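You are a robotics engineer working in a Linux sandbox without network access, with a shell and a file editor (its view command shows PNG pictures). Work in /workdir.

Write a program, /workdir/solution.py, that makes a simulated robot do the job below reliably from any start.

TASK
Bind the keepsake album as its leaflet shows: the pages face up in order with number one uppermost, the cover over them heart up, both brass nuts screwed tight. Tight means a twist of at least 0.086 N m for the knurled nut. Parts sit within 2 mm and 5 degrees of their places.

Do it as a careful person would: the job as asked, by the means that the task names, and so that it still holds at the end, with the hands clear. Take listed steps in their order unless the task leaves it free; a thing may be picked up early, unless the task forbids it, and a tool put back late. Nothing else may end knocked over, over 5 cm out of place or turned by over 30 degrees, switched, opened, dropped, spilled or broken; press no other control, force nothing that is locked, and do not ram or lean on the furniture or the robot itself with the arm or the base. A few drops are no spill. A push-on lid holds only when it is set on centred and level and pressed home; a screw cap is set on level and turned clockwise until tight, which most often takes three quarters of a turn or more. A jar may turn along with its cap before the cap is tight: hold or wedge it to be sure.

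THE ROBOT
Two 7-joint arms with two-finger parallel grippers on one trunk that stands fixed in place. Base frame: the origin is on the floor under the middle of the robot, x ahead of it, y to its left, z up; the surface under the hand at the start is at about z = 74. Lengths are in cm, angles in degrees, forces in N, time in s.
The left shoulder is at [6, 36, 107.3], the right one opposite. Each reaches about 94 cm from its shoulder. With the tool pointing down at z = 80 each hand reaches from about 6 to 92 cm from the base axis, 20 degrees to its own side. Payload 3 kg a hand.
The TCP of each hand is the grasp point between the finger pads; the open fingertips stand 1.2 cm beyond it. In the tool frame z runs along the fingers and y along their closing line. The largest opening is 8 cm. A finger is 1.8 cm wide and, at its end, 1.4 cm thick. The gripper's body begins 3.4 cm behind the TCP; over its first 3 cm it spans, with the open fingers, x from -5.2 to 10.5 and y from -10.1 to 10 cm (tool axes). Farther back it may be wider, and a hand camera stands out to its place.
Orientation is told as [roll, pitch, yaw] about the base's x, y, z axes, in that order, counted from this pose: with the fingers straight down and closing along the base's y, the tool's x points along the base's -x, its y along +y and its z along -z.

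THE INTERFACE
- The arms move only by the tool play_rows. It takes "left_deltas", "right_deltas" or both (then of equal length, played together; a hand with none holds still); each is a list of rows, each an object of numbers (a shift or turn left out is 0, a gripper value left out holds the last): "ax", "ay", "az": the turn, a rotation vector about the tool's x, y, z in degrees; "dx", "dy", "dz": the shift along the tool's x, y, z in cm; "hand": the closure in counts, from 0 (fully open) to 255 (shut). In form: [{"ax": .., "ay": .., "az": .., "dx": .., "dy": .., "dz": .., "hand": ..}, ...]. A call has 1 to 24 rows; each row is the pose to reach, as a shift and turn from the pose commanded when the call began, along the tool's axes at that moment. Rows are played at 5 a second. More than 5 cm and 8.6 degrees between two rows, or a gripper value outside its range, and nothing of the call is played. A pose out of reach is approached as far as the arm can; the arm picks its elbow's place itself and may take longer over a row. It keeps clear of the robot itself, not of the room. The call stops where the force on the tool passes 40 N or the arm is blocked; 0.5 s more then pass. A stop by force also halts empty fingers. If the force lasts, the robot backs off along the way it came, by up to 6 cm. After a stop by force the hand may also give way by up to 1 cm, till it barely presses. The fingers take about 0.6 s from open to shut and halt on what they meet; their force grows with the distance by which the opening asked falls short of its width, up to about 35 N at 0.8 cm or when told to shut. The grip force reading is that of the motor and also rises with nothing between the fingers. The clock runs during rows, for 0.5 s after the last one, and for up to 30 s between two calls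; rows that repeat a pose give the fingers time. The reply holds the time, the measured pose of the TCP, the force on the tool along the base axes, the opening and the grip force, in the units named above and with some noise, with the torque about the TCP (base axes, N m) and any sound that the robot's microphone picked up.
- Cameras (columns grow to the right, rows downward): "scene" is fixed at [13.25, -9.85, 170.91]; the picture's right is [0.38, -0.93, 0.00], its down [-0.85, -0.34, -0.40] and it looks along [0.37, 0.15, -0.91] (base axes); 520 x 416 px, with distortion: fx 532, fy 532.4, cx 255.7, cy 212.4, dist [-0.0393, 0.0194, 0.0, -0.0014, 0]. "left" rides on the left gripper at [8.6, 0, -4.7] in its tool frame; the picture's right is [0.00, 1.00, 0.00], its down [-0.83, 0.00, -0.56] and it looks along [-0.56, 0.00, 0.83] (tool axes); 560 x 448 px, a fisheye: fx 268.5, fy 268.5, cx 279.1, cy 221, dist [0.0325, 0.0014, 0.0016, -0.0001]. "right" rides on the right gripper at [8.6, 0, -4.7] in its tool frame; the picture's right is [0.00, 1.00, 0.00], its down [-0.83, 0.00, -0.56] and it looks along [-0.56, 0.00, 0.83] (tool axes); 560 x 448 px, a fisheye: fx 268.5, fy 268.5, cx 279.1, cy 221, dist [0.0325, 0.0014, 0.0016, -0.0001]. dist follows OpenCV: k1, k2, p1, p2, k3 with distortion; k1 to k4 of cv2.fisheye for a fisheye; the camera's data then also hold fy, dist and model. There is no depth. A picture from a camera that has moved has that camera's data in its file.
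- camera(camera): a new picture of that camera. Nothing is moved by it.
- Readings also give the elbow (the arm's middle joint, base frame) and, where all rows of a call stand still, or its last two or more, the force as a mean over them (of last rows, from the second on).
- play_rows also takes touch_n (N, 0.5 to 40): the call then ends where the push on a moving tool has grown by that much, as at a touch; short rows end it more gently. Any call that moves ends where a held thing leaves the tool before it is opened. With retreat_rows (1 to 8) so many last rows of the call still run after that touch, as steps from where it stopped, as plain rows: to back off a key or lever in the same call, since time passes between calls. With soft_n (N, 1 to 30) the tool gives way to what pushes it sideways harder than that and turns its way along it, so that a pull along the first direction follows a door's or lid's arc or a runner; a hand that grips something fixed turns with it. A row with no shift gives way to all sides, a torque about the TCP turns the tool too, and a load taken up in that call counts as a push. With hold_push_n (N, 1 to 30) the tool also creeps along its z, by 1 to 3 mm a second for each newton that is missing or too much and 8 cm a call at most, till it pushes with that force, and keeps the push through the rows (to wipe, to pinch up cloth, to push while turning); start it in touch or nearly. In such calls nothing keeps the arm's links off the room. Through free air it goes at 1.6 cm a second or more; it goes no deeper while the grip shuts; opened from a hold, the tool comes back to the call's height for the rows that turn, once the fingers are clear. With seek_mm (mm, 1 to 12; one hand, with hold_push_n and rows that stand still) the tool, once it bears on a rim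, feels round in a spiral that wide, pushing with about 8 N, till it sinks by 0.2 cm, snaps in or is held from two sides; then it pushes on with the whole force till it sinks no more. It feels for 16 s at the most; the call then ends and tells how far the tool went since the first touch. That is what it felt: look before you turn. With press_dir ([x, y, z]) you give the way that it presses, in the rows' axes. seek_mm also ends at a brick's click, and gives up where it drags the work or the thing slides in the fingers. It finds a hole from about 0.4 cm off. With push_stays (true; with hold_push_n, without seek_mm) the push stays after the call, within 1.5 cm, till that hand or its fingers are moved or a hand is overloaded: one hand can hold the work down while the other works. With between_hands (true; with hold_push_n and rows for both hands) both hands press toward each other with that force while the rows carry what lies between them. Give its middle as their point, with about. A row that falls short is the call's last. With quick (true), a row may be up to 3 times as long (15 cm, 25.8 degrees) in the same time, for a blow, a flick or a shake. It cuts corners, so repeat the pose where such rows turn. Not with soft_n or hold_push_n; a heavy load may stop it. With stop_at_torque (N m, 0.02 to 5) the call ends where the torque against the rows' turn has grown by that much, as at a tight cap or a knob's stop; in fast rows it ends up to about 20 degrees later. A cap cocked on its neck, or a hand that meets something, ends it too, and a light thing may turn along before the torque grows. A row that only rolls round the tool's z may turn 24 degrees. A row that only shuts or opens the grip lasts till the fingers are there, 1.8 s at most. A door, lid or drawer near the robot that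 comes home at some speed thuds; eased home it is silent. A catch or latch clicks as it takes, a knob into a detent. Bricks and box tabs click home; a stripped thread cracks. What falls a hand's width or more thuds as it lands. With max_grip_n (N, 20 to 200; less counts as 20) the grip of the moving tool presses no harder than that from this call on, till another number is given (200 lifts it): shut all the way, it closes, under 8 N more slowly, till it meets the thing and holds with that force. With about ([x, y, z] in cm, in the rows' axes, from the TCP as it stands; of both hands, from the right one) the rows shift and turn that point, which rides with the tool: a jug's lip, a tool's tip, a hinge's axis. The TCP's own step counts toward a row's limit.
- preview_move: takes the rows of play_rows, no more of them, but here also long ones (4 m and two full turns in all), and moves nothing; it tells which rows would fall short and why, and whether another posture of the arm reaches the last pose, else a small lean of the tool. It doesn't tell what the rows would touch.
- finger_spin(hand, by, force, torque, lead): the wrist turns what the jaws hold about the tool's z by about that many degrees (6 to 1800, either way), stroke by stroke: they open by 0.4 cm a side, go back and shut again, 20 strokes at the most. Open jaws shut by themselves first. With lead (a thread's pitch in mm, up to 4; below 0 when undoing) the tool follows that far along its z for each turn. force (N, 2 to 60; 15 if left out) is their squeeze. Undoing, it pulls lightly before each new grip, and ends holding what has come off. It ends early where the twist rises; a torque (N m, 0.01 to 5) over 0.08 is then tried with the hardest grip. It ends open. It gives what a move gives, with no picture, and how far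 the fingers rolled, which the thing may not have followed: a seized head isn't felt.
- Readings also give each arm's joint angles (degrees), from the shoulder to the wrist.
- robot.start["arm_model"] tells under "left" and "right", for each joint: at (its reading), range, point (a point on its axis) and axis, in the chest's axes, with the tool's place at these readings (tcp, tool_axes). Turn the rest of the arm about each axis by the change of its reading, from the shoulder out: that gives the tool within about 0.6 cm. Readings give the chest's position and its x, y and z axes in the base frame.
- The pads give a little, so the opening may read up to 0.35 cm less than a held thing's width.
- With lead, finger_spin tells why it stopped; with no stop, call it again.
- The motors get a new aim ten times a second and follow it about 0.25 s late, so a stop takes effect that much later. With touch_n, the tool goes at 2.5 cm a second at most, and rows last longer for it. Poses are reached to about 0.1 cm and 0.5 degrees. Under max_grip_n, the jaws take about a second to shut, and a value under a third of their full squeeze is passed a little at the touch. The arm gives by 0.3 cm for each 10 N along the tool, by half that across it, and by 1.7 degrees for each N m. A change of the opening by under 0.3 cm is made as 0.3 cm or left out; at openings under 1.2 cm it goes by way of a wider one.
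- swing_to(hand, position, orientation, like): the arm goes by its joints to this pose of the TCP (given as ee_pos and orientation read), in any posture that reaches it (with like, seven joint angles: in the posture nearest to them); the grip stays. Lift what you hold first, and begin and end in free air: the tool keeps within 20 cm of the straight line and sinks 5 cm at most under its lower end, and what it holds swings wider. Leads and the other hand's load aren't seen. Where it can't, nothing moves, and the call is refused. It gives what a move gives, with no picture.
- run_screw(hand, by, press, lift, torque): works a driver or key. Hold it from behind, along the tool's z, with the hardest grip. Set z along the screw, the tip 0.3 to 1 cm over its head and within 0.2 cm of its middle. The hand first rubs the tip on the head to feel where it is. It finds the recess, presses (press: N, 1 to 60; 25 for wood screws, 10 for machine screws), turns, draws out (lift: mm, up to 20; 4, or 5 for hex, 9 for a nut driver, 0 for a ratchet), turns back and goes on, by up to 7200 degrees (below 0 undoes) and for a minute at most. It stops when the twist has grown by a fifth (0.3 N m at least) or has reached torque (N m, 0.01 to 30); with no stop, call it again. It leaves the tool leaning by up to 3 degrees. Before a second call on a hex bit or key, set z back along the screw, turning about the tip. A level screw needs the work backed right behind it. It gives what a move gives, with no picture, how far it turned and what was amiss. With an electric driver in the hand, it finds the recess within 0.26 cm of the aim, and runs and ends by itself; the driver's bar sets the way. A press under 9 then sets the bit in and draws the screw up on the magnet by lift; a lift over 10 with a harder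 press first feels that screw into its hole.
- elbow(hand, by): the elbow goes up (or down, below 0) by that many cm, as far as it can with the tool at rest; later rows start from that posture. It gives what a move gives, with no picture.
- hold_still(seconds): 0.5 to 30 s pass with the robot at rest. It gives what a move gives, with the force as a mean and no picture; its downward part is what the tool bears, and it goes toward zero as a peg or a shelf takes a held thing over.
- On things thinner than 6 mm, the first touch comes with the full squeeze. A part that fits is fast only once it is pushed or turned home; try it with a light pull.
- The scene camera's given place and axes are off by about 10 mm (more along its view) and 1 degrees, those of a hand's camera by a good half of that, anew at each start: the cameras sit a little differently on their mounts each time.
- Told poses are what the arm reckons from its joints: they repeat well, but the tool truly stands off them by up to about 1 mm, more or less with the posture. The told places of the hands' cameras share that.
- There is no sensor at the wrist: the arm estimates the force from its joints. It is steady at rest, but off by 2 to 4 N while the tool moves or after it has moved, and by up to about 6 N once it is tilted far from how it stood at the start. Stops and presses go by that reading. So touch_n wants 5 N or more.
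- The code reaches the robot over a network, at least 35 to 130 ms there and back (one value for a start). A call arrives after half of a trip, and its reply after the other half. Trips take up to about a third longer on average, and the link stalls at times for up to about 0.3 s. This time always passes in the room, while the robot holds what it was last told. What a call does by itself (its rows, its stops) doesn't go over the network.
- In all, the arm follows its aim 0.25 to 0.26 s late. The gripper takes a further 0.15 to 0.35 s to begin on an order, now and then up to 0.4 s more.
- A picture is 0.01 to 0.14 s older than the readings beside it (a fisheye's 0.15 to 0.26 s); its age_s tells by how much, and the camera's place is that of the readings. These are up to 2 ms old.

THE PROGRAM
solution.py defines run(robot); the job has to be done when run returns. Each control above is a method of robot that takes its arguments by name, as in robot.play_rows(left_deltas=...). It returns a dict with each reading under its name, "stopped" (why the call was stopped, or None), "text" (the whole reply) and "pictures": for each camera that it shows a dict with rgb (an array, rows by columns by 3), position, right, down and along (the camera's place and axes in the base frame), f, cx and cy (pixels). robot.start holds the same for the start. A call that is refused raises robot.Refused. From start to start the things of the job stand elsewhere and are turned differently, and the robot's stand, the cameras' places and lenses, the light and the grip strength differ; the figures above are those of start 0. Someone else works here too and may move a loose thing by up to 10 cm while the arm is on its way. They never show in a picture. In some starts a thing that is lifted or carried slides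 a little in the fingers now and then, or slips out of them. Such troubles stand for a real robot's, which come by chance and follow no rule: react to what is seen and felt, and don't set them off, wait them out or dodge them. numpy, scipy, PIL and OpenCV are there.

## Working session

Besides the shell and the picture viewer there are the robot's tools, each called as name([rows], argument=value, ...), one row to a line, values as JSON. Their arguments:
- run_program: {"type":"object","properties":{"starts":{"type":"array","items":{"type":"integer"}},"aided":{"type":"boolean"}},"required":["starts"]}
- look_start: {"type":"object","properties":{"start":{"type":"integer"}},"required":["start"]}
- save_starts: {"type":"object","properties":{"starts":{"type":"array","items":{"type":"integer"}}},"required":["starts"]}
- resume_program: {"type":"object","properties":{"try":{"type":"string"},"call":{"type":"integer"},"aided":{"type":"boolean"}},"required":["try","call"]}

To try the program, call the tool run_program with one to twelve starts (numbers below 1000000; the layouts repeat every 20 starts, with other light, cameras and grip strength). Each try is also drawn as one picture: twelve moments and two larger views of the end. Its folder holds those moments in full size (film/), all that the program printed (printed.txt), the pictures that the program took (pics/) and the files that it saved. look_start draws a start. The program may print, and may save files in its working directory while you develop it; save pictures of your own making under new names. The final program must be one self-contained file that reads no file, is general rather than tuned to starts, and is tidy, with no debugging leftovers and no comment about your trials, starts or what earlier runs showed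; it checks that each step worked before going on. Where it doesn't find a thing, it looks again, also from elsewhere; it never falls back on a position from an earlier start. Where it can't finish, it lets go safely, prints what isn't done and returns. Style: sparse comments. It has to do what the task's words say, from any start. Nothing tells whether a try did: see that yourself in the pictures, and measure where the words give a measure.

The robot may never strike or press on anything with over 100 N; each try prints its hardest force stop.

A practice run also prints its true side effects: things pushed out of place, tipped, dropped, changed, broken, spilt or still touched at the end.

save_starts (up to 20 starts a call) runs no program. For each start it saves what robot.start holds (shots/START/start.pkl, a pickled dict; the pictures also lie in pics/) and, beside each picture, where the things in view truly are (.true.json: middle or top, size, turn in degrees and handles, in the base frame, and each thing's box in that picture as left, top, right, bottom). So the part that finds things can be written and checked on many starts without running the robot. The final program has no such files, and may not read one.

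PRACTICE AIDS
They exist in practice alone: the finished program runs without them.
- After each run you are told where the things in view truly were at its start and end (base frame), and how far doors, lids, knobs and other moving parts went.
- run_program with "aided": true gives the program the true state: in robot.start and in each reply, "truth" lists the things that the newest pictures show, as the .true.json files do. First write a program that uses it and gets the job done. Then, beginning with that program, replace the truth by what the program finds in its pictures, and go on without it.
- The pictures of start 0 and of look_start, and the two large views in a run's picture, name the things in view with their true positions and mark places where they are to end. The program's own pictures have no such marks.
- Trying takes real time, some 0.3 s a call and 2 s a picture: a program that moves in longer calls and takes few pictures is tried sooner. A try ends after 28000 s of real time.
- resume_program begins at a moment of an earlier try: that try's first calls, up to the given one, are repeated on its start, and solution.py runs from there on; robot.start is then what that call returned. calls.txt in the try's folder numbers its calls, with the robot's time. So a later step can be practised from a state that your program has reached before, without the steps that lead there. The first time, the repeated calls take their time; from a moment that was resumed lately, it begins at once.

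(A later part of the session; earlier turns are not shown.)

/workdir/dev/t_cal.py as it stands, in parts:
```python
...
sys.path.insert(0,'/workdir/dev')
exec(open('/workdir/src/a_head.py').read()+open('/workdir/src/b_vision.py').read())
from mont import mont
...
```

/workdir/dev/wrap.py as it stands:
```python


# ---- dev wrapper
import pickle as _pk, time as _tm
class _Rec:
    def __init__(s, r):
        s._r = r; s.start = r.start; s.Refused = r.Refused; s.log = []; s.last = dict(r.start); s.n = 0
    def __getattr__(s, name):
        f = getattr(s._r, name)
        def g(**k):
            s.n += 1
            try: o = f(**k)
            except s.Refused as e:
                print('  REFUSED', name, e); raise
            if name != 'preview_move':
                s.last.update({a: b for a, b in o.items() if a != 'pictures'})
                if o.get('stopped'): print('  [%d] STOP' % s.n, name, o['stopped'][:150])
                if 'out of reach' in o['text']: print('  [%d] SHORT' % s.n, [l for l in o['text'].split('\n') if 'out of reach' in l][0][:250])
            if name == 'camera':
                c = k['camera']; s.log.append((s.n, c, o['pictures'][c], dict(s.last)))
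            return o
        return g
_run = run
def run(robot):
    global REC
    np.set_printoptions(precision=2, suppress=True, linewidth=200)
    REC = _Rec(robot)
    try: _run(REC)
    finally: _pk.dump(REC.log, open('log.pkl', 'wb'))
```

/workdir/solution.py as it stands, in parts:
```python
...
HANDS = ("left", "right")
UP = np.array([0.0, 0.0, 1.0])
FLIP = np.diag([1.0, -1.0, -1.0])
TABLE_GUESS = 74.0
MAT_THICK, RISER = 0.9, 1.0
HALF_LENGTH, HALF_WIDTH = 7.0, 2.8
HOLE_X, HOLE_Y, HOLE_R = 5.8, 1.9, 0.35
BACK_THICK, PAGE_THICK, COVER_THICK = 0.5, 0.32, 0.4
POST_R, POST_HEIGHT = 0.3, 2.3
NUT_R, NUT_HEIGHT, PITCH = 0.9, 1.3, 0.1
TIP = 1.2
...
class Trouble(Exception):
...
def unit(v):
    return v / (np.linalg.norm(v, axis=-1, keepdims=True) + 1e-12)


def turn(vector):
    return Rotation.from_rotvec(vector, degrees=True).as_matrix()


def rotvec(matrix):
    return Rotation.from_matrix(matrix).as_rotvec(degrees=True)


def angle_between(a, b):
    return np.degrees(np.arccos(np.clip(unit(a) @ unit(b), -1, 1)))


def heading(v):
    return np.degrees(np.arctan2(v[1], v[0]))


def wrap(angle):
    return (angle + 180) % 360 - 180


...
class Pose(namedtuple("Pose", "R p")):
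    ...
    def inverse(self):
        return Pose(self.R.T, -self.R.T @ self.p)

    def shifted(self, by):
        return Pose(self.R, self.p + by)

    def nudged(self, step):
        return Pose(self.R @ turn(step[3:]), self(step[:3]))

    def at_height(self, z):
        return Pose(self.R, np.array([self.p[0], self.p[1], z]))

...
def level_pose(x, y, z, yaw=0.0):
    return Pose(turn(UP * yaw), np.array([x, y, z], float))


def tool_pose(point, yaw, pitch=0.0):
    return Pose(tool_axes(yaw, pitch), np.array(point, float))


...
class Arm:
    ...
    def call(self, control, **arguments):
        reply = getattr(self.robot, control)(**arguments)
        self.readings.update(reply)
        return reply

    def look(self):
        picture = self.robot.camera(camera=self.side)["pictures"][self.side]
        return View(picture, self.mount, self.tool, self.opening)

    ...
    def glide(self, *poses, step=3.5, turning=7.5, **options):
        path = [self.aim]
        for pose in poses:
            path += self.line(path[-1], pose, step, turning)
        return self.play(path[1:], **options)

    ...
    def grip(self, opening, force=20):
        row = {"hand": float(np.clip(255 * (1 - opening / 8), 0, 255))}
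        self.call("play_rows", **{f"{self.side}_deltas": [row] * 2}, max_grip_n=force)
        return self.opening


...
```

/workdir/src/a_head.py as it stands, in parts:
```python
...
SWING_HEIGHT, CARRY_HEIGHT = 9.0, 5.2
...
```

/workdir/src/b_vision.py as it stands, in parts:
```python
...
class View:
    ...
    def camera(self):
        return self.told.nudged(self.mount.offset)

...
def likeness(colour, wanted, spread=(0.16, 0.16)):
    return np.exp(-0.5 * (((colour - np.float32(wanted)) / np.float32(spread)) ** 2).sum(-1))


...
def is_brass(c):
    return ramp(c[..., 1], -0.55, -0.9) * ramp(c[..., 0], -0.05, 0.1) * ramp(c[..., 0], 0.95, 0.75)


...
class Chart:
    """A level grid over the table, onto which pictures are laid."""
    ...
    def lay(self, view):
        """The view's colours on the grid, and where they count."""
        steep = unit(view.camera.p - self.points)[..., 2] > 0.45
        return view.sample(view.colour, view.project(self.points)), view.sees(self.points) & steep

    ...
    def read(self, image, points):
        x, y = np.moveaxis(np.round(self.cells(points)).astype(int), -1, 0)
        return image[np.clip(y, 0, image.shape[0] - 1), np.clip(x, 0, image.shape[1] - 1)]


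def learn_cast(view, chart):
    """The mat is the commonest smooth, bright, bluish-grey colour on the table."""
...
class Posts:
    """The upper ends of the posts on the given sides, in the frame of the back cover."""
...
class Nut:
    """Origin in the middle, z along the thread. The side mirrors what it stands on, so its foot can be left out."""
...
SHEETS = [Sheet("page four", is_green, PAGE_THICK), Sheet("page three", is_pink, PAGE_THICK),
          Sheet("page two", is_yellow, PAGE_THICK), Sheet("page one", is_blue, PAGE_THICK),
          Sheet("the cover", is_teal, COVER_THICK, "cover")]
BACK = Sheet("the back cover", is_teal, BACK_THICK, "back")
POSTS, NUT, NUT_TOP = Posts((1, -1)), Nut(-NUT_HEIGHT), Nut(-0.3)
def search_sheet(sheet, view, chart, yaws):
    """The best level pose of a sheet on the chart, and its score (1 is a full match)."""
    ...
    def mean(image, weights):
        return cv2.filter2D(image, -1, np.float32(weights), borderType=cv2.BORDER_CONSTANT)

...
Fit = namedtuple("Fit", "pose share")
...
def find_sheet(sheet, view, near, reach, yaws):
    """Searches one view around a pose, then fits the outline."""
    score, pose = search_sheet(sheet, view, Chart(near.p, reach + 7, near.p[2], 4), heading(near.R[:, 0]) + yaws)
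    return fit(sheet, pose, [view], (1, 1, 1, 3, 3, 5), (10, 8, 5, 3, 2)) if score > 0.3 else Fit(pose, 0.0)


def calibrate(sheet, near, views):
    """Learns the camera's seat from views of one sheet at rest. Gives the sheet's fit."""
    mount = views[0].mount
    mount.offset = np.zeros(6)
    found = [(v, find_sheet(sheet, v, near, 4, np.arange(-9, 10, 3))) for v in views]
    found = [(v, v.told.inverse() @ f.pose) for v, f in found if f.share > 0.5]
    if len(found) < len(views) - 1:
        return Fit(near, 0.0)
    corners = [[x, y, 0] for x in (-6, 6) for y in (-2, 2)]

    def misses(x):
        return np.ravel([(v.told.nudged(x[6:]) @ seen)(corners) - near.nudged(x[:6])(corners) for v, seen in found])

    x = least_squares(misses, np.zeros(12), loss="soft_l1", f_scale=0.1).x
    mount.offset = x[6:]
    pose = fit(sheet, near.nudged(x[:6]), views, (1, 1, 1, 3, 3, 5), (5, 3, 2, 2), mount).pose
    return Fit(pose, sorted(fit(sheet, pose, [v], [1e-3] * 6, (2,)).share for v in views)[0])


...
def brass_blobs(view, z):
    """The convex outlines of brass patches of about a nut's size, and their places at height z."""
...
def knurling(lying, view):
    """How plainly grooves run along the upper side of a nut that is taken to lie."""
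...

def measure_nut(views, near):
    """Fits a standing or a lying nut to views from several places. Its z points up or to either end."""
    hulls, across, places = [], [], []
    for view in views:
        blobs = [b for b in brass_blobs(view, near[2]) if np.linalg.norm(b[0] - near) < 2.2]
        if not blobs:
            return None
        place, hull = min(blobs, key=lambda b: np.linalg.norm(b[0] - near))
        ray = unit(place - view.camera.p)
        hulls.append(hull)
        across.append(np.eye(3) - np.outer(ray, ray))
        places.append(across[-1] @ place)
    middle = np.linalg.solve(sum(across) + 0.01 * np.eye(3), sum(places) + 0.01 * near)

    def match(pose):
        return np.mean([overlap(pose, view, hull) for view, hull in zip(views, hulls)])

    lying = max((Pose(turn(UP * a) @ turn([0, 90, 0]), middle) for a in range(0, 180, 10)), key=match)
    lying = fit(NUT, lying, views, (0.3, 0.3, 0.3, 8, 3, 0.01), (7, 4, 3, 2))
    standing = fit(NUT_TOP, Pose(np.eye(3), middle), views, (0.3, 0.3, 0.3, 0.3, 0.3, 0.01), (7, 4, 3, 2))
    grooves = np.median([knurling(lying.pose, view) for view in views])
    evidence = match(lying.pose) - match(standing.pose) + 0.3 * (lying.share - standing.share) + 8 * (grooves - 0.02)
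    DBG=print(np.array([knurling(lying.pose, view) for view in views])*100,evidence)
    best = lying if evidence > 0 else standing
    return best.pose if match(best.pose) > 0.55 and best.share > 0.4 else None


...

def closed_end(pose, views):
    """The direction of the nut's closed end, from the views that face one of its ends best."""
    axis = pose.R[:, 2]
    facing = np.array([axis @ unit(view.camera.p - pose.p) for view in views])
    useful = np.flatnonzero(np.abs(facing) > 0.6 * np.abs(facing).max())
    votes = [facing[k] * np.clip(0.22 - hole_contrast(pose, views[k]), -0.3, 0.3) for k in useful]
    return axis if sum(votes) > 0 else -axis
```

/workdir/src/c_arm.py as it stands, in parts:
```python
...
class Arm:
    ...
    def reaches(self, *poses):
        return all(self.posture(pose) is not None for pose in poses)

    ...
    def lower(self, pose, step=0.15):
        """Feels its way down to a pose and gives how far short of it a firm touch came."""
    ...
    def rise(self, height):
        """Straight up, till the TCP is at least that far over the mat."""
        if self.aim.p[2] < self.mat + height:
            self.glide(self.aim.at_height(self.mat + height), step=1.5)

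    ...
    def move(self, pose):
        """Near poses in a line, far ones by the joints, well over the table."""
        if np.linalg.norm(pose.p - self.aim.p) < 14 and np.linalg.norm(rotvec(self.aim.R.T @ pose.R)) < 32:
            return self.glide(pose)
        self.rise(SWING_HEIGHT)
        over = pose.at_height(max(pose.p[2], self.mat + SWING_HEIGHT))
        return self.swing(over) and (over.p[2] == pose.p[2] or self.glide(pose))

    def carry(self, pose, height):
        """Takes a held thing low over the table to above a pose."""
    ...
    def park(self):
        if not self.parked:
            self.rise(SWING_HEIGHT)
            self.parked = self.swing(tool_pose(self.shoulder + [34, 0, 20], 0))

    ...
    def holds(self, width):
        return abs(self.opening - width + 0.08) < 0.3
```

```bash
cd /workdir && python3 - <<'E'
s=open('src/b_vision.py').read()
s=s.replace("    DBG=print(np.array([knurling(lying.pose, view) for view in views])*100,evidence)\n","")
s=s.replace("+ 8 * (grooves - 0.02)","+ 20 * (grooves - 0.007)")
open('src/b_vision.py','w').write(s)
E
cat > src/d_job.py <<'E'


# ---------------------------------------------------------------- the job

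def over(sheet_pose, x, height):
    """The tool over a sheet, closing across it, with the camera toward the holes."""
    return sheet_pose @ Pose(FLIP, np.array([x, 0.0, height]))


def levelled(pose):
    return level_pose(*pose.p, heading(pose.R[:, 0]))


def crowding(chart, blocked, tool, inner, opening):
    """How much of the ground that the fingers sweep in closing is taken."""
    x, y = np.meshgrid(np.linspace(-1.1, 1.1, 12), np.linspace(inner, opening / 2 + 1.6, 14))
    return sum(chart.read(blocked, tool(np.stack([x, s * y, np.full(x.shape, TIP)], -1))).mean() for s in (1, -1))


def off_mat(colour):
    return likeness(colour, (0, 0), (0.18, 0.2)) < 0.4


class Job:
    def __init__(self, robot):
        readings = dict(robot.start)
        self.left, self.right = self.arms = [Arm(robot, side, readings) for side in HANDS]
        self.places = {}
        self.album = None
        self.stack = []
        self.spots, self.rejected = [], []
        self.tight = []

    @property
    def stack_height(self):
        return sum(sheet.thick for sheet in self.stack)

    @property
    def yaw(self):
        """The tool's yaw that has the camera toward the robot, square to the album."""
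        return wrap(heading(self.album.R[:, 0]) % 180 - 90)

    def depth(self, point):
        """How far a point lies behind the album's middle, where the leaflet stands."""
        return (point - self.album.p) @ turn(UP * self.yaw)[:, 0]

    def use(self, arm):
        for other in self.arms:
            if other is not arm:
                other.park()
        if not arm.calibrated:
            self.calibrate(arm)
        return arm

    # ------------------------------------------------------------ looking round

    def overview(self, arm, x, y, height, yaw):
        arm.move(tool_pose([x, y, arm.mat + height], yaw))
        return arm.look()

    def note_sheets(self, view, sheets):
        chart = Chart((50, 0), np.array([27, 52]), TABLE_GUESS + 2, 3)
        for sheet in sheets:
            score, pose = search_sheet(sheet, view, chart, range(0, 360, 10))
            score -= 0.005 * np.linalg.norm((pose.p - view.camera.p)[:2])
            if score > max(0.25, self.scores.get(sheet, 0)):
                self.scores[sheet], self.places[sheet] = score, pose

    def survey(self):
        self.scores = {}
        for arm in self.arms:
            arm.grip(8)
            view = self.overview(arm, 46, 28 * arm.sign, 25, -90 * arm.sign)
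            learn_cast(view, Chart((50, 0), np.array([25, 50]), arm.mat, 3))
            self.note_sheets(view, [*SHEETS, BACK])

    def look_for(self, sheet):
        """Looks over the whole table again, from other places, till the sheet shows plainly."""
        self.scores.pop(sheet, None)
        self.places.pop(sheet, None)
        for arm, y, yaw in ((self.left, 0, 0), (self.left, 24, 0), (self.right, -26, 0), (self.left, 4, -90)):
            next(a for a in self.arms if a is not arm).park()
            self.note_sheets(self.overview(arm, 50 + 3 * np.random.randn(), y, 24, yaw), [sheet])
            if self.scores.get(sheet, 0) > 0.6:
                break
        if sheet not in self.places:
            raise Trouble(f"{sheet.name} is nowhere to be seen")

    def calibrate(self, arm):
        """Finds the true seat of the arm's camera from a loose page seen from all round."""
        for attempt in range(4):
            pages = [s for s in SHEETS[:4] if s in self.places and s not in self.stack]
            pages.sort(key=lambda s: np.linalg.norm(self.places[s].p[:2] - [48, 25 * arm.sign]))
            if not pages:
                self.look_for(SHEETS[3 - attempt])
                continue
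            page = pages[attempt // 2 % len(pages)]
            near = self.places[page]
            half_turn = -180 if arm is self.left else 90
            views = []
            for yaw, pitch, x, y, height in ((half_turn, 0, 3, 0, 10), (0, 0, 5, 6, 11), (0, 0, 5, -6, 11),
                                             (0, 30, 0, 0, 10), (0, -12, 3, 0, 11), (-90, 0, 5, 0, 11), (-90, 0, 0, 0, 4)):
                pose = tool_pose(near.p, yaw, pitch)
                if arm.move(pose.shifted(-pose.R @ [x, y, height])):
                    views.append(arm.look())
            if len(views) >= 5:
                found = find_sheet(page, views[-2], near, 10, np.arange(0, 360, 10))
                found = calibrate(page, found.pose, views)
                if found.share > 0.45:
                    self.places[page] = found.pose
                    drop = PAGE_THICK + RISER * (found.pose.p[2] > arm.mat + PAGE_THICK + RISER / 2)
                    arm.mat, arm.calibrated = found.pose.p[2] - drop, True
                    return
            self.look_for(page)
        raise Trouble(f"the {arm.side} camera could not be calibrated")

    def find_album(self, arm):
        top = self.stack[-1] if self.stack else BACK
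        for _ in range(3):
            if top not in self.places:
                self.look_for(top)
            near = self.places[top]
            arm.move(tool_pose(near.p + [5, 0, 10], 0))
            views = [arm.look()]
            found = find_sheet(top, views[0], near, 11, np.arange(0, 360 if self.stack else 180, 6))
            if found.share > 0.4:
                arm.move(tool_pose(found.pose.p + [1, 3, 6], 0))
                views.append(arm.look())
                pose = fit(top, levelled(found.pose), views, (0.5, 0.5, 0.5, 0.3, 0.3, 2)).pose
                pose = levelled(pose).shifted(-UP * self.stack_height)
                ways = [fit(POSTS, pose.nudged([0, 0, 0, 0, 0, a]), views, (0.2, 0.2, 0.2, 0.01, 0.01, 1), (6, 4, 3, 2))
                        for a in ((0,) if self.stack else (0, 180))]
                best = max(ways, key=lambda f: f.share)
                if best.share > 0.4 or self.tight:
                    self.album = best.pose if best.share > 0.4 else pose
                    self.places[top] = self.album.shifted(UP * self.stack_height)
                    return
            del self.places[top]
        raise Trouble("the posts could not be found")

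    def measure_posts(self, posts, views):
        spread = (0.3, 0.3, 0.15, 0.01, 0.01, 2 if len(posts.tips) == 2 else 0.01)
        for x, y in ((0, 0), (0.4, 0), (-0.4, 0), (0, 0.4), (0, -0.4)):
            found = fit(posts, self.album.nudged([x, y, 0, 0, 0, 0]), views, spread, (10, 6, 4, 2))
            if found.share > 0.55:
                self.album = found.pose
                return True
        return False

    # ------------------------------------------------------------ pages and cover

    def arm_for(self, point):
        return self.right if self.album.p[1] - point[1] > 12 else self.left

    def locate_sheet(self, arm, sheet):
        """The sheet's pose from two near views, and the first of them."""
        near = self.places[sheet]
        for _ in range(3):
            arm.grip(7.4)
            if not arm.move(over(levelled(near), -4, 9)):
                return None
            high = arm.look()
            found = fit(sheet, near, [high], (1, 1, 1, 3, 3, 5), (10, 8, 5, 3, 2))
            if found.share < 0.7:
                found = max(found, find_sheet(sheet, high, near, 12, np.arange(0, 360, 6)), key=lambda f: f.share)
            if found.share < 0.4:
                return None
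            near = self.places[sheet] = found.pose
            if np.linalg.norm(high.tool.p - over(near, -4, 9).p) > 5 or not arm.move(over(levelled(near), 0, 3.4)):
                continue
            low = arm.look()
            found = fit(sheet, near, [high, low], (0.5, 0.5, 0.5, 4, 4, 2))
            if fit(sheet, found.pose, [low], [1e-3] * 6, (2,)).share > 0.4:
                self.places[sheet] = found.pose
                return found.pose, high
        return None

    def pick_sheet(self, arm, sheet):
        """Takes the sheet by its long edges. Gives its pose in the tool's frame, or None."""
        located = self.locate_sheet(arm, sheet)
        if located is None:
            self.look_for(sheet)
            return None
        pose, view = located
        pose = levelled(pose) if pose.tilt < 2 else pose
        chart = Chart(pose.p, 10, pose.p[2], 8)
        colour, seen = chart.lay(view)
        blocked = off_mat(colour) & seen
        x = min((0, 1, 2, 3), key=lambda x: crowding(chart, blocked, over(pose, x, 0), 3.3, 7.4) + 0.04 * x)
        on_album = np.linalg.norm((pose.p - self.album.p)[:2]) < 3
        reach = sheet.thick - 0.06 if on_album else sheet.thick + 0.25
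        arm.glide(over(pose, x, TIP + 0.6), step=1.5)
        short = arm.lower(over(pose, x, TIP - reach))
        if short < reach - 0.12:
            if short:
                arm.glide(arm.aim.shifted(UP * 0.03))
            arm.grip(0)
            if arm.holds(2 * HALF_WIDTH):
                return Pose(FLIP, (arm.tool.inverse() @ pose).p * [1, 0, 1])
            arm.grip(7.4)
        arm.rise(SWING_HEIGHT)
        return None

    def held_sheet(self, sheet, held, view):
        """The sheet's pose in the fingers now; it may have slid or tipped since it was last seen."""
        spread = (0.5, 0.2, 0.2, 1.5, 5, 2)
        best = fit(sheet, view.tool @ held, [view], spread, (10, 8, 5, 3, 2))
        if best.share < 0.75:
            starts = [view.tool @ held.nudged([x, 0, 0, 0, tip, 0]) for x in (0, -0.7, 0.7) for tip in (0, -7, 7)]
            best = max([best, *(fit(sheet, s, [view], spread, (12, 8, 5, 3, 2)) for s in starts)], key=lambda f: f.share)
        return view.tool.inverse() @ best.pose if best.share > 0.5 else None

    def thread_sheet(self, arm, sheet, held):
        """Lowers the held sheet over both posts and lets it go on the stack."""
        def tool_at(underside, back=0.0):
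            return self.album.nudged([-back, 0, underside + sheet.thick, 0, 0, 0]) @ held.inverse()

        holes = [[HOLE_X, HOLE_Y, 0], [HOLE_X, -HOLE_Y, 0]]
        if not arm.carry(tool_at(POST_HEIGHT + 1.0, 2.6), CARRY_HEIGHT):
            return False
        for _ in range(5):
            if not arm.glide(tool_at(POST_HEIGHT + 0.8, 2.6), step=1.5) or not arm.holds(2 * HALF_WIDTH):
                return False
            view = arm.look()
            held = self.held_sheet(sheet, held, view)
            if held is None or angle_between(held.R[:, 2], -UP) > 12:
                return False
            if not self.measure_posts(POSTS, [view]):
                self.places.pop(self.stack[-1] if self.stack else BACK, None)
                self.album_lost = True
                return False
            fingers = max(TIP - held.p[2] - sheet.thick, 0)
            last = self.stack_height + fingers + 0.06
            arm.glide(tool_at(POST_HEIGHT + 0.8), tool_at(POST_HEIGHT + 0.25), step=1.0)
            short = arm.lower(tool_at(max(POST_HEIGHT - 0.55, last)))
            if not arm.holds(2 * HALF_WIDTH):
                return False
            view = arm.look()
            now = self.held_sheet(sheet, held, view)
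            if now is not None:
                here = (self.album.inverse() @ view.tool @ now)(holes)
                held = now
                if short < 0.25 and here[:, 2].max() < POST_HEIGHT + sheet.thick - 0.25 and np.abs(here - holes)[:, :2].max() < 0.2:
                    if last < POST_HEIGHT - 0.55:
                        arm.lower(arm.aim.shifted(UP * (last - POST_HEIGHT + 0.55)), 0.25)
                    arm.grip(6.8)
                    return True
            arm.rise(CARRY_HEIGHT)
        return False

    def seated(self, arm, sheet):
        place = self.album.shifted(UP * (self.stack_height + sheet.thick))
        self.places[sheet] = place
        arm.glide(arm.aim.shifted(UP * 3), over(place, -2, 6), step=1.5)
        found = fit(sheet, place, [arm.look()], (0.3, 0.3, 0.3, 3, 3, 3))
        off = place.inverse() @ found.pose
        return found.share > 0.5 and np.abs(off([HOLE_X, 0, 0]) - [HOLE_X, 0, 0]).max() < 0.25 and off.tilt < 2.5 and abs(heading(off.R[:, 0])) < 3

    def put_down(self, arm, where):
        """Sets a thing that is still held back where it was taken."""
        if arm.opening > 0.8:
            if arm.carry(where, CARRY_HEIGHT):
                arm.glide(where.shifted(UP * 1.2), step=1.5)
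                arm.lower(where)
        arm.grip(min(arm.opening + 1.6, 8))

    def bind(self, sheet):
        for _ in range(6):
            if sheet not in self.places:
                self.look_for(sheet)
            arm = self.use(self.arm_for(self.places[sheet].p))
            if self.album_lost:
                self.find_album(arm)
                self.album_lost = False
            held = self.pick_sheet(arm, sheet)
            if held is None:
                continue
            taken = arm.aim
            if self.thread_sheet(arm, sheet, held):
                if self.seated(arm, sheet):
                    self.stack.append(sheet)
                    return
            elif arm.holds(2 * HALF_WIDTH):
                self.put_down(arm, taken)
            else:
                arm.grip(7.4)
                self.look_for(sheet)
        raise Trouble(f"{sheet.name} would not go onto the posts")

    # ------------------------------------------------------------ nuts

    def note_nuts(self, arm, view):
        posts = self.album(POSTS.tips) + UP * 0.1
        for place, _ in brass_blobs(view, arm.mat + 0.7):
            ray = unit(place - view.camera.p)
            on_post = np.linalg.norm(np.cross(posts - view.camera.p, ray), axis=1).min() < 1.1
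            known = any(np.linalg.norm(place - spot) < 1.6 for spot in self.spots + self.rejected)
            if not on_post and not known and -30 < self.depth(place) < 16 and abs(place[1] - self.album.p[1]) < 46:
                self.spots.append(place)

    def next_spot(self):
        """Where a loose nut seems to be. Brass on the album itself may be its lettering, so that comes last."""
        def on_album(spot):
            return (np.abs(self.album.inverse()(spot)[:2]) < [HALF_LENGTH + 1, HALF_WIDTH + 1]).all()

        for round_ in range(2):
            for arm, x, y in ((self.left, -4, -2), (self.right, -1, -26), (self.left, -2, 22)):
                if any(not on_album(spot) for spot in self.spots):
                    break
                self.use(arm).grip(8)
                x, y = self.album.p[:2] + [x - 7 * round_, y + 4 * round_]
                self.note_nuts(arm, self.overview(arm, x, y, 21 - 4 * round_, self.yaw))
            if self.spots:
                self.spots.sort(key=on_album)
                return self.spots.pop(0)
        self.rejected.clear()
        return None

    def nut_view(self, arm, spot, yaw, x, y, height):
        pose = tool_pose(spot, yaw)
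        pose = pose.shifted(-pose.R @ [x, y, height])
        excess = self.depth(pose.p) - max(self.depth(spot), 11)
        if excess > 0:
            pose = pose.shifted(-excess * turn(UP * self.yaw)[:, 0])
        pose = pose.at_height(max(pose.p[2], arm.mat + CARRY_HEIGHT))
        return arm.look() if arm.reaches(pose) and arm.move(pose) else None

    def support(self, arm, nut):
        """The height of what the nut rests on."""
        z = nut.p[2] - (NUT_R if 45 < nut.tilt < 135 else NUT_HEIGHT / 2)
        known = min((arm.mat, arm.mat - MAT_THICK, self.album.p[2] + self.stack_height), key=lambda k: abs(k - z))
        return known if abs(known - z) < 0.35 else z

    def plan_grasp(self, arm, nut, view):
        """The freest grasp with the nut's axis square to the closing line, as the tool's pose and an opening."""
        ground, lying = self.support(arm, nut), 45 < nut.tilt < 135
        middle = np.array([*nut.p[:2], ground + (NUT_R if lying else NUT_HEIGHT / 2)])
        chart = Chart(middle, 5, max(ground, arm.mat) + 0.2, 12)
        colour, seen = chart.lay(view)
        blocked = off_mat(colour) if ground == arm.mat else ~off_mat(colour) if ground < arm.mat else is_brass(colour) > 0.5
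        hidden = np.linalg.norm(np.cross(chart.points - view.camera.p, unit(middle - view.camera.p)), axis=-1) < 1.2
        blocked &= seen & ~hidden
        if lying:
            closed = heading(nut.R[:, 2]) + 180
            yaws = [(closed, 0.0), (closed + 180, 1.5)]
        else:
            yaws = [(self.yaw - arm.sign * a, abs(a) / 400) for a in range(-45, 135, 15)]
        options = []
        for yaw, cost in yaws:
            a = np.radians(yaw - self.yaw)
            extent = max(2.3 * abs(np.cos(a)) + 10 * abs(np.sin(a)), -10.5 * np.cos(a))
            cost += max(self.depth(middle) + extent - 16.5, 0)
            for pitch in (-20, 0) if nut.tilt > 135 else (0,):
                for x in (0, 0.25, -0.25, 0.5, -0.5):
                    for opening in (3.2, 2.5):
                        tool = tool_pose(middle, yaw, pitch)
                        along = (ground + 0.22 + finger_drop(pitch) - middle[2]) / np.cos(np.radians(pitch))
                        tool = tool.shifted(-tool.R @ [x, 0, along])
                        crowd = crowding(chart, blocked, tool, NUT_R, opening)
                        options.append((cost + 6 * crowd + abs(x) + pitch / 40 + (3.2 - opening) / 7, tool, opening))
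        options.sort(key=lambda option: option[0])
        feasible = (o[1:] for o in options[:60] if arm.reaches(o[1], o[1].at_height(arm.mat + CARRY_HEIGHT)))
        return next(feasible, None)

    def pick_nut(self, arm, spot):
        """Takes the nut at a spot. Gives its pose in the tool's frame, z toward the closed end, or None."""
        arm.grip(3.2)
        views = [self.nut_view(arm, spot, self.yaw, *place) for place in ((7.5, 0, 7), (1, 4 * arm.sign, 4.5))]
        views = [view for view in views if view]
        nut = measure_nut(views, spot) if views else None
        if nut is None:
            self.rejected.append(spot)
            return None
        for _ in range(2):
            nut = with_axis(nut, closed_end(nut, views))
            plan = self.plan_grasp(arm, nut, views[0])
            if plan is None:
                return None
            tool, opening = plan
            if not arm.move(tool.at_height(max(tool.p[2] + 2.8, arm.mat + CARRY_HEIGHT - 0.5))):
                return None
            views.append(arm.look())
            again = measure_nut(views, nut.p)
            if again is None or np.linalg.norm(again.p - nut.p) > 0.6:
                return None
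            again = with_axis(again, closed_end(again, views))
            nut, same = again, angle_between(again.R[:, 2], nut.R[:, 2]) < 30
            if same:
                break
        plan = self.plan_grasp(arm, nut, views[0])
        if plan is None or angle_between(plan[0].R[:, 1], tool.R[:, 1]) > 20:
            plan = tool, opening
        tool, opening = plan
        ground = self.support(arm, nut)
        nut = nut.at_height(ground + (NUT_R if 45 < nut.tilt < 135 else NUT_HEIGHT / 2))
        arm.grip(opening)
        arm.glide(tool.at_height(arm.aim.p[2]), tool.shifted(UP * 1.8), step=1.5)
        if arm.lower(tool, 0.25) < 0.3:
            arm.grip(0)
            if arm.holds(2 * NUT_R):
                held = arm.tool.inverse() @ nut
                return with_axis(Pose(held.R, held.p * [1, 0, 1]), held.R[:, 2] * [1, 0, 1])
            arm.grip(opening)
        arm.rise(CARRY_HEIGHT)
        self.spots.insert(0, nut.p)
        return None

    def stage_nut(self, arm, held):
        """Sets the held nut on the free mat before the album, tipped toward standing if it doesn't yet."""
        upright = angle_between(held.R[:, 2], -UP) < 30
        pitch = 0 if upright else 55
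        places = [self.album.p + turn(UP * self.yaw) @ [-x, y, 0] for y in (0, -6, 6, -12, 11) for x in (13.5, 11.5)]
        places = [p for p in places if all(np.linalg.norm((p - s)[:2]) > 6.5 for s in self.spots)]
        yaws = (0, -45 * arm.sign) if upright else (-90 * arm.sign, 90 * arm.sign)
        tools = (tool_pose(p, self.yaw + yaw, pitch) for p in places for yaw in yaws)
        for tool in tools:
            lowest = min((tool @ held)(Nut.cloud)[:, 2].min() - tool.p[2], -finger_drop(pitch))
            tool = tool.at_height(arm.mat - lowest + 0.06)
            if arm.reaches(tool, tool.at_height(arm.mat + SWING_HEIGHT)):
                break
        else:
            raise Trouble("there is no room to set a nut down")
        if arm.carry(tool, CARRY_HEIGHT) and arm.holds(2 * NUT_R):
            arm.glide(tool.shifted(UP * 0.9), step=1.5)
            arm.lower(tool)
            self.spots.insert(0, (tool @ held).p)
            arm.grip(3.4)
        elif arm.holds(2 * NUT_R):
            self.put_down(arm, self.taken)
        arm.rise(SWING_HEIGHT)

    def start_nut(self, arm, held, side):
        """Sets the held nut onto a post. False leaves it in the fingers, if it is still there."""
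        post = Posts([side])

        def beyond(x, height):
            return tool_pose(self.album(post.tips[0]) + turn(UP * self.yaw) @ [x, 0, height], self.yaw)

        if not arm.carry(beyond(6.5, 3.2), CARRY_HEIGHT) or not arm.holds(2 * NUT_R):
            return False
        views = [arm.look()]
        arm.glide(beyond(2.8, 2.3), step=1.5)
        views.append(arm.look())
        if not self.measure_posts(post, views):
            self.album_lost = True
            return False
        seen = fit(NUT, views[1].tool @ held, views[1:], (0.1, 0.1, 0.05, 2, 2, 0.01), (8, 5, 3, 2))
        now = views[1].tool.inverse() @ seen.pose
        if not arm.holds(2 * NUT_R) or seen.share < 0.4 or np.linalg.norm(now.p - held.p) > 0.15 or np.hypot(*now.p[:2]) > 0.2:
            return False
        mouth = now.p + UP * NUT_HEIGHT / 2

        def mouth_at(height):
            tool = beyond(0, height)
            return tool.shifted(-tool.R @ mouth)

        arm.glide(mouth_at(0.7), mouth_at(0.25), step=1.0)
        arm.lower(mouth_at(-0.35), 0.1)
        return arm.holds(2 * NUT_R)

    def nut_gap(self, arm, side):
        """How far the nut on a post stands over the cover, or None if there is none on it."""
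        foot = self.album([HOLE_X, side * HOLE_Y, self.stack_height])
        arm.glide(arm.aim.shifted(UP * 2), step=1.5)
        views = [self.nut_view(arm, foot, self.yaw, *place) for place in ((6, 0, 5), (0, 0, 4))]
        views = [view for view in views if view]
        fits = [fit(NUT_TOP, Pose(np.eye(3), foot + UP * (NUT_HEIGHT / 2 + gap)), views, (0.2, 0.2, 0.3, 2, 2, 0.01))
                for gap in (0, 0.4)]
        best = max(fits, key=lambda f: f.share)
        off = best.pose.p - foot
        return off[2] - NUT_HEIGHT / 2 if best.share > 0.45 and np.hypot(*off[:2]) < 0.35 else None

    def screw(self, arm, side):
        """Turns the nut down till the twist rises, and sees that it is then on the cover."""
        for _ in range(4):
            reply = arm.call("finger_spin", hand=arm.side, by=1080, lead=10 * PITCH, torque=0.12, force=15)
            arm.aim = arm.tool
            if reply["stopped"]:
                break
        return self.nut_gap(arm, side)

    def fasten(self, side):
        for attempt in range(10):
            if self.album_lost:
                self.find_album(self.use(self.left))
                self.album_lost = False
            spot = self.next_spot()
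            if spot is None:
                continue
            far = np.linalg.norm((spot - self.left.shoulder)[:2])
            near = np.linalg.norm((spot - self.right.shoulder)[:2])
            arm = self.use(self.right if far > 72 and near > 34 or far > 79 else self.left)
            held = self.pick_nut(arm, spot)
            if held is None:
                continue
            self.taken = arm.aim
            ready = arm is self.left and angle_between(held.R[:, 2], -UP) < 5 and abs(held.p[0]) < 0.15
            if ready and self.start_nut(arm, held, side):
                gap = self.screw(arm, side)
                if gap is not None and gap < 0.2:
                    self.tight.append(side)
                    return
            elif arm.holds(2 * NUT_R):
                self.stage_nut(arm, held)
        raise Trouble("a nut could not be screwed on")

    def do(self):
        self.survey()
        self.album_lost = False
        self.find_album(self.use(self.right))
        for sheet in SHEETS:
            self.bind(sheet)
        for side in sorted((1, -1), key=lambda s: self.depth(self.album([0, s, 0]))):
            self.fasten(side)


def finger_drop(pitch):
    return TIP * np.cos(np.radians(pitch)) + 0.9 * abs(np.sin(np.radians(pitch)))


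def with_axis(pose, z):
    z = unit(z)
    x = unit(np.cross([0, 1, 0] if abs(z[1]) < 0.7 else [1, 0, 0], z))
    return Pose(np.stack([x, np.cross(z, x), z], -1), pose.p)


def run(robot):
    job = Job(robot)
    try:
        job.do()
    except Trouble as trouble:
        print("Not done:", trouble)
    for arm in job.arms:
        arm.park()
E
cat > dev/trace.py <<'E'


# ---- dev trace
def _fmt(x):
    if isinstance(x, Fit): return 'Fit(%s %.2f)' % (_fmt(x.pose), x.share)
    if isinstance(x, Pose): return '<%s r%s>' % (x.p, np.round(rotvec(x.R), 1) if x.R[2,2] > -0.5 else 'f'+str(np.round(rotvec(x.R@FLIP), 1)))
    if isinstance(x, Arm): return x.side
    if isinstance(x, Sheet): return x.name
    if isinstance(x, (View, Job, Chart, Posts, Nut, Mount)): return type(x).__name__[0]
    if isinstance(x, (list, tuple)): return '[' + ' '.join(_fmt(a) for a in x) + ']'
    if isinstance(x, (float, np.floating)): return '%.2f' % x
    return str(x)
_depth = [0]
def _truth(names):
    return ' '.join('%s%s y%s t%s' % (t['name'][-5:], t['centre'], t['yaw'], t['tilt']) for t in REC.last.get('truth', []) if any(n in t['name'] for n in names))
def _trace(owner, name, enter=False, truth=False):
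    f = owner[name] if isinstance(owner, dict) else getattr(owner, name)
    def g(*a, **k):
        pad = ' ' * _depth[0]
        if enter: print('%s[%d t%.0f] > %s %s' % (pad, REC.n, REC.last['t'], name, _fmt([x for x in a if not isinstance(x, Job)])))
        _depth[0] += 1
        try: r = f(*a, **k)
        finally: _depth[0] -= 1
        names = [x.name.replace('the ', '') for x in a if isinstance(x, Sheet)] or ['nut']
        print('%s[%d] %s -> %s %s' % (pad, REC.n, name, _fmt(r), _truth(names) if truth else ''))
        return r
    if isinstance(owner, dict): owner[name] = g
    else: setattr(owner, name, g)
for _n in ('bind', 'fasten', 'calibrate', 'find_album', 'look_for', 'pick_nut', 'stage_nut', 'start_nut', 'screw', 'put_down'): _trace(Job, _n, True, _n != 'calibrate')
for _n in ('locate_sheet', 'pick_sheet', 'held_sheet', 'thread_sheet', 'seated', 'nut_gap'): _trace(Job, _n, False, True)
for _n in ('measure_posts', 'next_spot', 'plan_grasp'): _trace(Job, _n)
for _n in ('calibrate', 'measure_nut', 'closed_end'): _trace(globals(), _n)
_trace(Arm, 'lower')
_fit = fit
FITS = []
def fit(shape, start, views, *a, **k):
    r = _fit(shape, start, views, *a, **k)
    import sys
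    who = sys._getframe(1).f_code.co_name
    if who in ('measure_posts', 'find_album', 'seated', 'start_nut', 'nut_gap', 'held_sheet'): print(' ' * _depth[0], ' fit', who, _fmt(r))
    return r
_look = Arm.look
def _lk(s):
    v = _look(s); REC.log[-1][3]['mount'] = (s.mount.seat.R, s.mount.seat.p, s.mount.offset.copy(), s.mount.cast.copy()); return v
Arm.look = _lk
E
cat > dev/mk.sh <<'E'
#!/bin/bash
cd /workdir; cat src/*.py $@ dev/trace.py dev/wrap.py > solution.py; python3 -m py_compile solution.py; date
E
chmod +x dev/mk.sh; dev/mk.sh
```

```text
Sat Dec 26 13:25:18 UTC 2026
```

run_program(starts=[0,8], aided=true)

```text
start 0: the program ran to its end; ended at 708 s after 357 calls; force stops 0; side effects: none; picture: runs/008_start0/film.png
truly, at the start (base frame, cm): page four middle [62.7, -30.6, 76.1], turned -90.0 degrees; page three middle [52.7, 19.4, 76.1], turned -90.0 degrees; page two middle [62.7, 19.4, 76.1], turned -90.0 degrees; page one middle [52.7, -30.6, 76.1], turned -90.0 degrees; front cover middle [42.7, 19.4, 76.1], turned -90.0 degrees; knurled nut middle [35.0, -0.5, 75.5], turned -69.0 degrees; knurled nut middle [44.8, -3.4, 75.5], turned -28.0 degrees; back cover with posts middle [55.2, -5.6, 76.3], turned -90.0 degrees; keepsake album project board middle [51.2, -5.6, 74.9], turned -90.0 degrees; cardboard base middle [71.0, 42.4, 74.5], turned 90.0 degrees; keepsake album leaflet middle [82.7, -8.1, 87.3], turned -94.0 degrees
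truly, at the end (base frame, cm): page four middle [55.3, -5.7, 75.6], turned -89.0 degrees; page three middle [55.3, -5.7, 75.9], turned -89.0 degrees; page two middle [55.1, -5.7, 76.2], turned -90.0 degrees; front cover middle [55.2, -5.7, 76.9], turned -89.0 degrees; knurled nut middle [57.1, 0.2, 77.8], turned 29.0 degrees; knurled nut middle [53.3, 0.2, 77.8], turned 73.0 degrees
d nut[53.3, 0.2, 77.8] y73.0 t0
[228 t421] > fasten [-1]
 [247] next_spot -> [34.96 -0.44 75.66] 
 [247 t444] > pick_nut [left [34.96 -0.44 75.66]]
  [254] measure_nut -> None 
 [254] pick_nut -> None d nut[35.0, -0.5, 75.5] y-69.0 t0 d nut[53.3, 0.2, 77.8] y73.0 t0
 [283] next_spot -> None 
 [301] next_spot -> [34.94 -0.44 75.66] 
 [301 t515] > pick_nut [left [34.94 -0.44 75.66]]
  [308] measure_nut -> <[35.02 -0.5  75.61] r[0. 0. 0.]> 
  [308] closed_end -> [ 0. -0.  1.] 
  [308] plan_grasp -> [<[35.52 -0.5  76.38] rf[  0.   0. 180.]> 3.20] 
  [311] measure_nut -> <[35.02 -0.5  75.61] r[0.1 0.  0. ]> 
  [311] closed_end -> [ 0. -0.  1.] 
  [311] plan_grasp -> [<[35.52 -0.5  76.38] rf[  0.   0. 180.]> 3.20] 
  [314] lower -> 0.00 
 [315] pick_nut -> <[ 0.54 -0.    0.75] rf[  0.2   0.  180. ]> d nut[35.0, -0.5, 75.6] y-69.0 t0 d nut[53.3, 0.2, 77.8] y73.0 t0
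 [315 t534] > stage_nut [left <[ 0.54 -0.    0.75] rf[  0.2   0.  180. ]>]
  [319] lower -> 0.00 
 [321] stage_nut -> None d nut[41.2, -5.6, 75.5] y-69.0 t0 d nut[53.3, 0.2, 77.8] y73.0 t0
 [321] next_spot -> [41.26 -5.54 75.67] 
 [321 t544] > pick_nut [left [41.26 -5.54 75.67]]
  [328] measure_nut -> <[41.26 -5.5  75.56] r[-0. -0. -0.]> 
  [328] closed_end -> [-0.  0.  1.] 
  [328] plan_grasp -> [<[41.26 -5.5  76.38] rf[  0.   0. 180.]> 3.20] 
  [331] measure_nut -> <[41.23 -5.54 75.59] r[ 0.  0. -0.]> 
  [331] closed_end -> [ 0. -0.  1.] 
  [331] plan_grasp -> [<[41.23 -5.54 76.38] rf[  0.   0. 180.]> 3.20] 
  [334] lower -> 0.00 
 [335] pick_nut -> <[ 0.05 -0.    0.76] rf[  0.2   0.  180. ]> d nut[41.2, -5.5, 75.6] y-69.0 t0 d nut[53.3, 0.2, 77.8] y73.0 t0
 [335 t561] > start_nut [left <[ 0.05 -0.    0.76] rf[  0.2   0.  180. ]> -1]
     fit measure_posts Fit(<[55.27 -5.54 75.43] r[ 0.  0. 90.]> 0.84)
  [342] measure_posts -> True 
    fit start_nut Fit(<[59.99  0.29 79.31] r[-0.   0.6  0. ]> 0.97)
  [344] lower -> 0.00 
 [344] start_nut -> True d nut[57.1, 0.3, 78.2] y-69.0 t0 d nut[53.3, 0.3, 77.8] y73.0 t0
 [344 t574] > screw [left -1]
  [346] STOP finger_spin the twist at the wrist rose to the torque asked for
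     fit nut_gap Fit(<[57.07  0.19 77.87] r[ 0.2 -0.4  0. ]> 0.80)
     fit nut_gap Fit(<[57.07  0.19 77.87] r[ 0.2 -0.3  0. ]> 0.80)
  [355] nut_gap -> 0.11 d nut[57.1, 0.2, 77.8] y29.0 t0 d nut[53.3, 0.2, 77.8] y73.0 t0
 [355] screw -> 0.11 d nut[57.1, 0.2, 77.8] y29.0 t0 d nut[53.3, 0.2, 77.8] y73.0 t0
[355] fasten -> None d nut[57.1, 0.2, 77.8] y29.0 t0 d nut[53.3, 0.2, 77.8] y73.0 t0

start 8: the program ran to its end; ended at 627 s after 310 calls; force stops 0; side effects: none; picture: runs/008_start8/film.png
truly, at the start (base frame, cm): page four middle [57.7, -20.6, 76.1], turned -90.0 degrees; page three middle [47.7, 29.4, 76.1], turned -90.0 degrees; page two middle [57.7, 29.4, 76.1], turned -90.0 degrees; page one middle [47.7, -20.6, 76.1], turned -90.0 degrees; front cover middle [37.7, 29.4, 76.1], turned -90.0 degrees; knurled nut middle [42.5, -5.8, 75.5], turned 26.0 degrees; knurled nut middle [33.5, -1.8, 75.5], turned -172.0 degrees; back cover with posts middle [50.2, 4.4, 76.3], turned -90.0 degrees; keepsake album project board middle [46.2, 4.4, 74.9], turned -90.0 degrees; keepsake album leaflet middle [76.5, 1.8, 87.3], turned -86.0 degrees; cardboard base middle [66.0, 53.6, 74.5], turned 82.0 degrees
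truly, at the end (base frame, cm): page four middle [50.1, 4.4, 75.6], turned -91.0 degrees; page three middle [50.0, 4.4, 75.9], turned -91.0 degrees; page two middle [50.2, 4.4, 76.2], turned -90.0 degrees; page one middle [50.2, 4.4, 76.6], turned -90.0 degrees; front cover middle [50.2, 4.4, 76.9], turned -90.0 degrees; knurled nut middle [48.3, 10.2, 77.8], turned 126.0 degrees; knurled nut middle [52.1, 10.2, 77.8], turned -73.0 degrees
.8, 75.5] y-172.0 t0
[250] fasten -> None d nut[48.3, 10.2, 77.8] y126.0 t0 d nut[33.5, -1.8, 75.5] y-172.0 t0
[250 t438] > fasten [-1]
 [250] next_spot -> [33.49 -1.94 75.68] 
 [250 t438] > pick_nut [left [33.49 -1.94 75.68]]
  [259] measure_nut -> <[33.51 -1.89 75.58] r[ 0. -0. -0.]> 
  [259] closed_end -> [-0. -0.  1.] 
  [259] plan_grasp -> [<[33.51 -1.89 76.4 ] rf[  0.    0.  179.9]> 3.20] 
  [262] measure_nut -> <[33.51 -1.9  75.61] r[-0. -0. -0.]> 
  [262] closed_end -> [-0.  0.  1.] 
  [262] plan_grasp -> [<[33.51 -1.9  76.4 ] rf[  0.    0.  179.9]> 3.20] 
  [265] lower -> 0.00 
 [266] pick_nut -> <[-0.02  0.    0.77] rf[   0.2   -0.  -180. ]> d nut[48.3, 10.2, 77.8] y126.0 t0 d nut[33.5, -1.8, 75.6] y-172.0 t1
 [266 t456] > start_nut [left <[-0.02  0.    0.77] rf[   0.2   -0.  -180. ]> -1]
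  [268] STOP play_rows stopped in row 13 (left hand): the held thing left the tool; the commanded pose is now the measured one
 [268] start_nut -> False d nut[48.3, 10.2, 77.8] y126.0 t0 d nut[59.4, 10.1, 75.5] y-169.0 t0
 [273] next_spot -> [59.38  9.95 75.68] 
 [273 t467] > pick_nut [left [59.38  9.95 75.68]]
  [281] measure_nut -> <[59.45 10.02 75.57] r[ 0. -0.  0.]> 
  [281] closed_end -> [-0. -0.  1.] 
  [281] plan_grasp -> [<[59.45 10.02 76.4 ] rf[  0.    0.  179.9]> 3.20] 
  [284] measure_nut -> <[59.48 10.04 75.56] r[ 0. -0.  0.]> 
  [284] closed_end -> [-0. -0.  1.] 
  [284] plan_grasp -> [<[59.48 10.04 76.4 ] rf[  0.    0.  179.9]> 3.20] 
  [287] lower -> 0.00 
 [288] pick_nut -> <[0.   0.   0.77] rf[   0.2   -0.  -180. ]> d nut[48.3, 10.2, 77.8] y126.0 t0 d nut[59.4, 10.1, 75.6] y-169.0 t0
 [288 t485] > start_nut [left <[0.   0.   0.77] rf[   0.2   -0.  -180. ]> -1]
     fit measure_posts Fit(<[50.27  4.31 75.47] r[ 0.   0.  89.9]> 0.83)
  [295] measure_posts -> True 
    fit start_nut Fit(<[54.91 10.   79.22] r[-0.   0.8  0.1]> 0.94)
  [297] lower -> 0.00 
 [297] start_nut -> True d nut[48.3, 10.2, 77.8] y126.0 t0 d nut[52.1, 10.2, 78.2] y-169.0 t0
 [297 t496] > screw [left -1]
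  [299] STOP finger_spin the twist at the wrist rose to the torque asked for
     fit nut_gap Fit(<[52.11 10.16 77.83] r[-0.6 -0.  -0. ]> 0.82)
     fit nut_gap Fit(<[52.11 10.16 77.83] r[-0.7  0.1 -0. ]> 0.82)
  [308] nut_gap -> 0.03 d nut[48.3, 10.2, 77.8] y126.0 t0 d nut[52.1, 10.2, 77.8] y-73.0 t0
 [308] screw -> 0.03 d nut[48.3, 10.2, 77.8] y126.0 t0 d nut[52.1, 10.2, 77.8] y-73.0 t0
[308] fasten -> None d nut[48.3, 10.2, 77.8] y126.0 t0 d nut[52.1, 10.2, 77.8] y-73.0 t0
```

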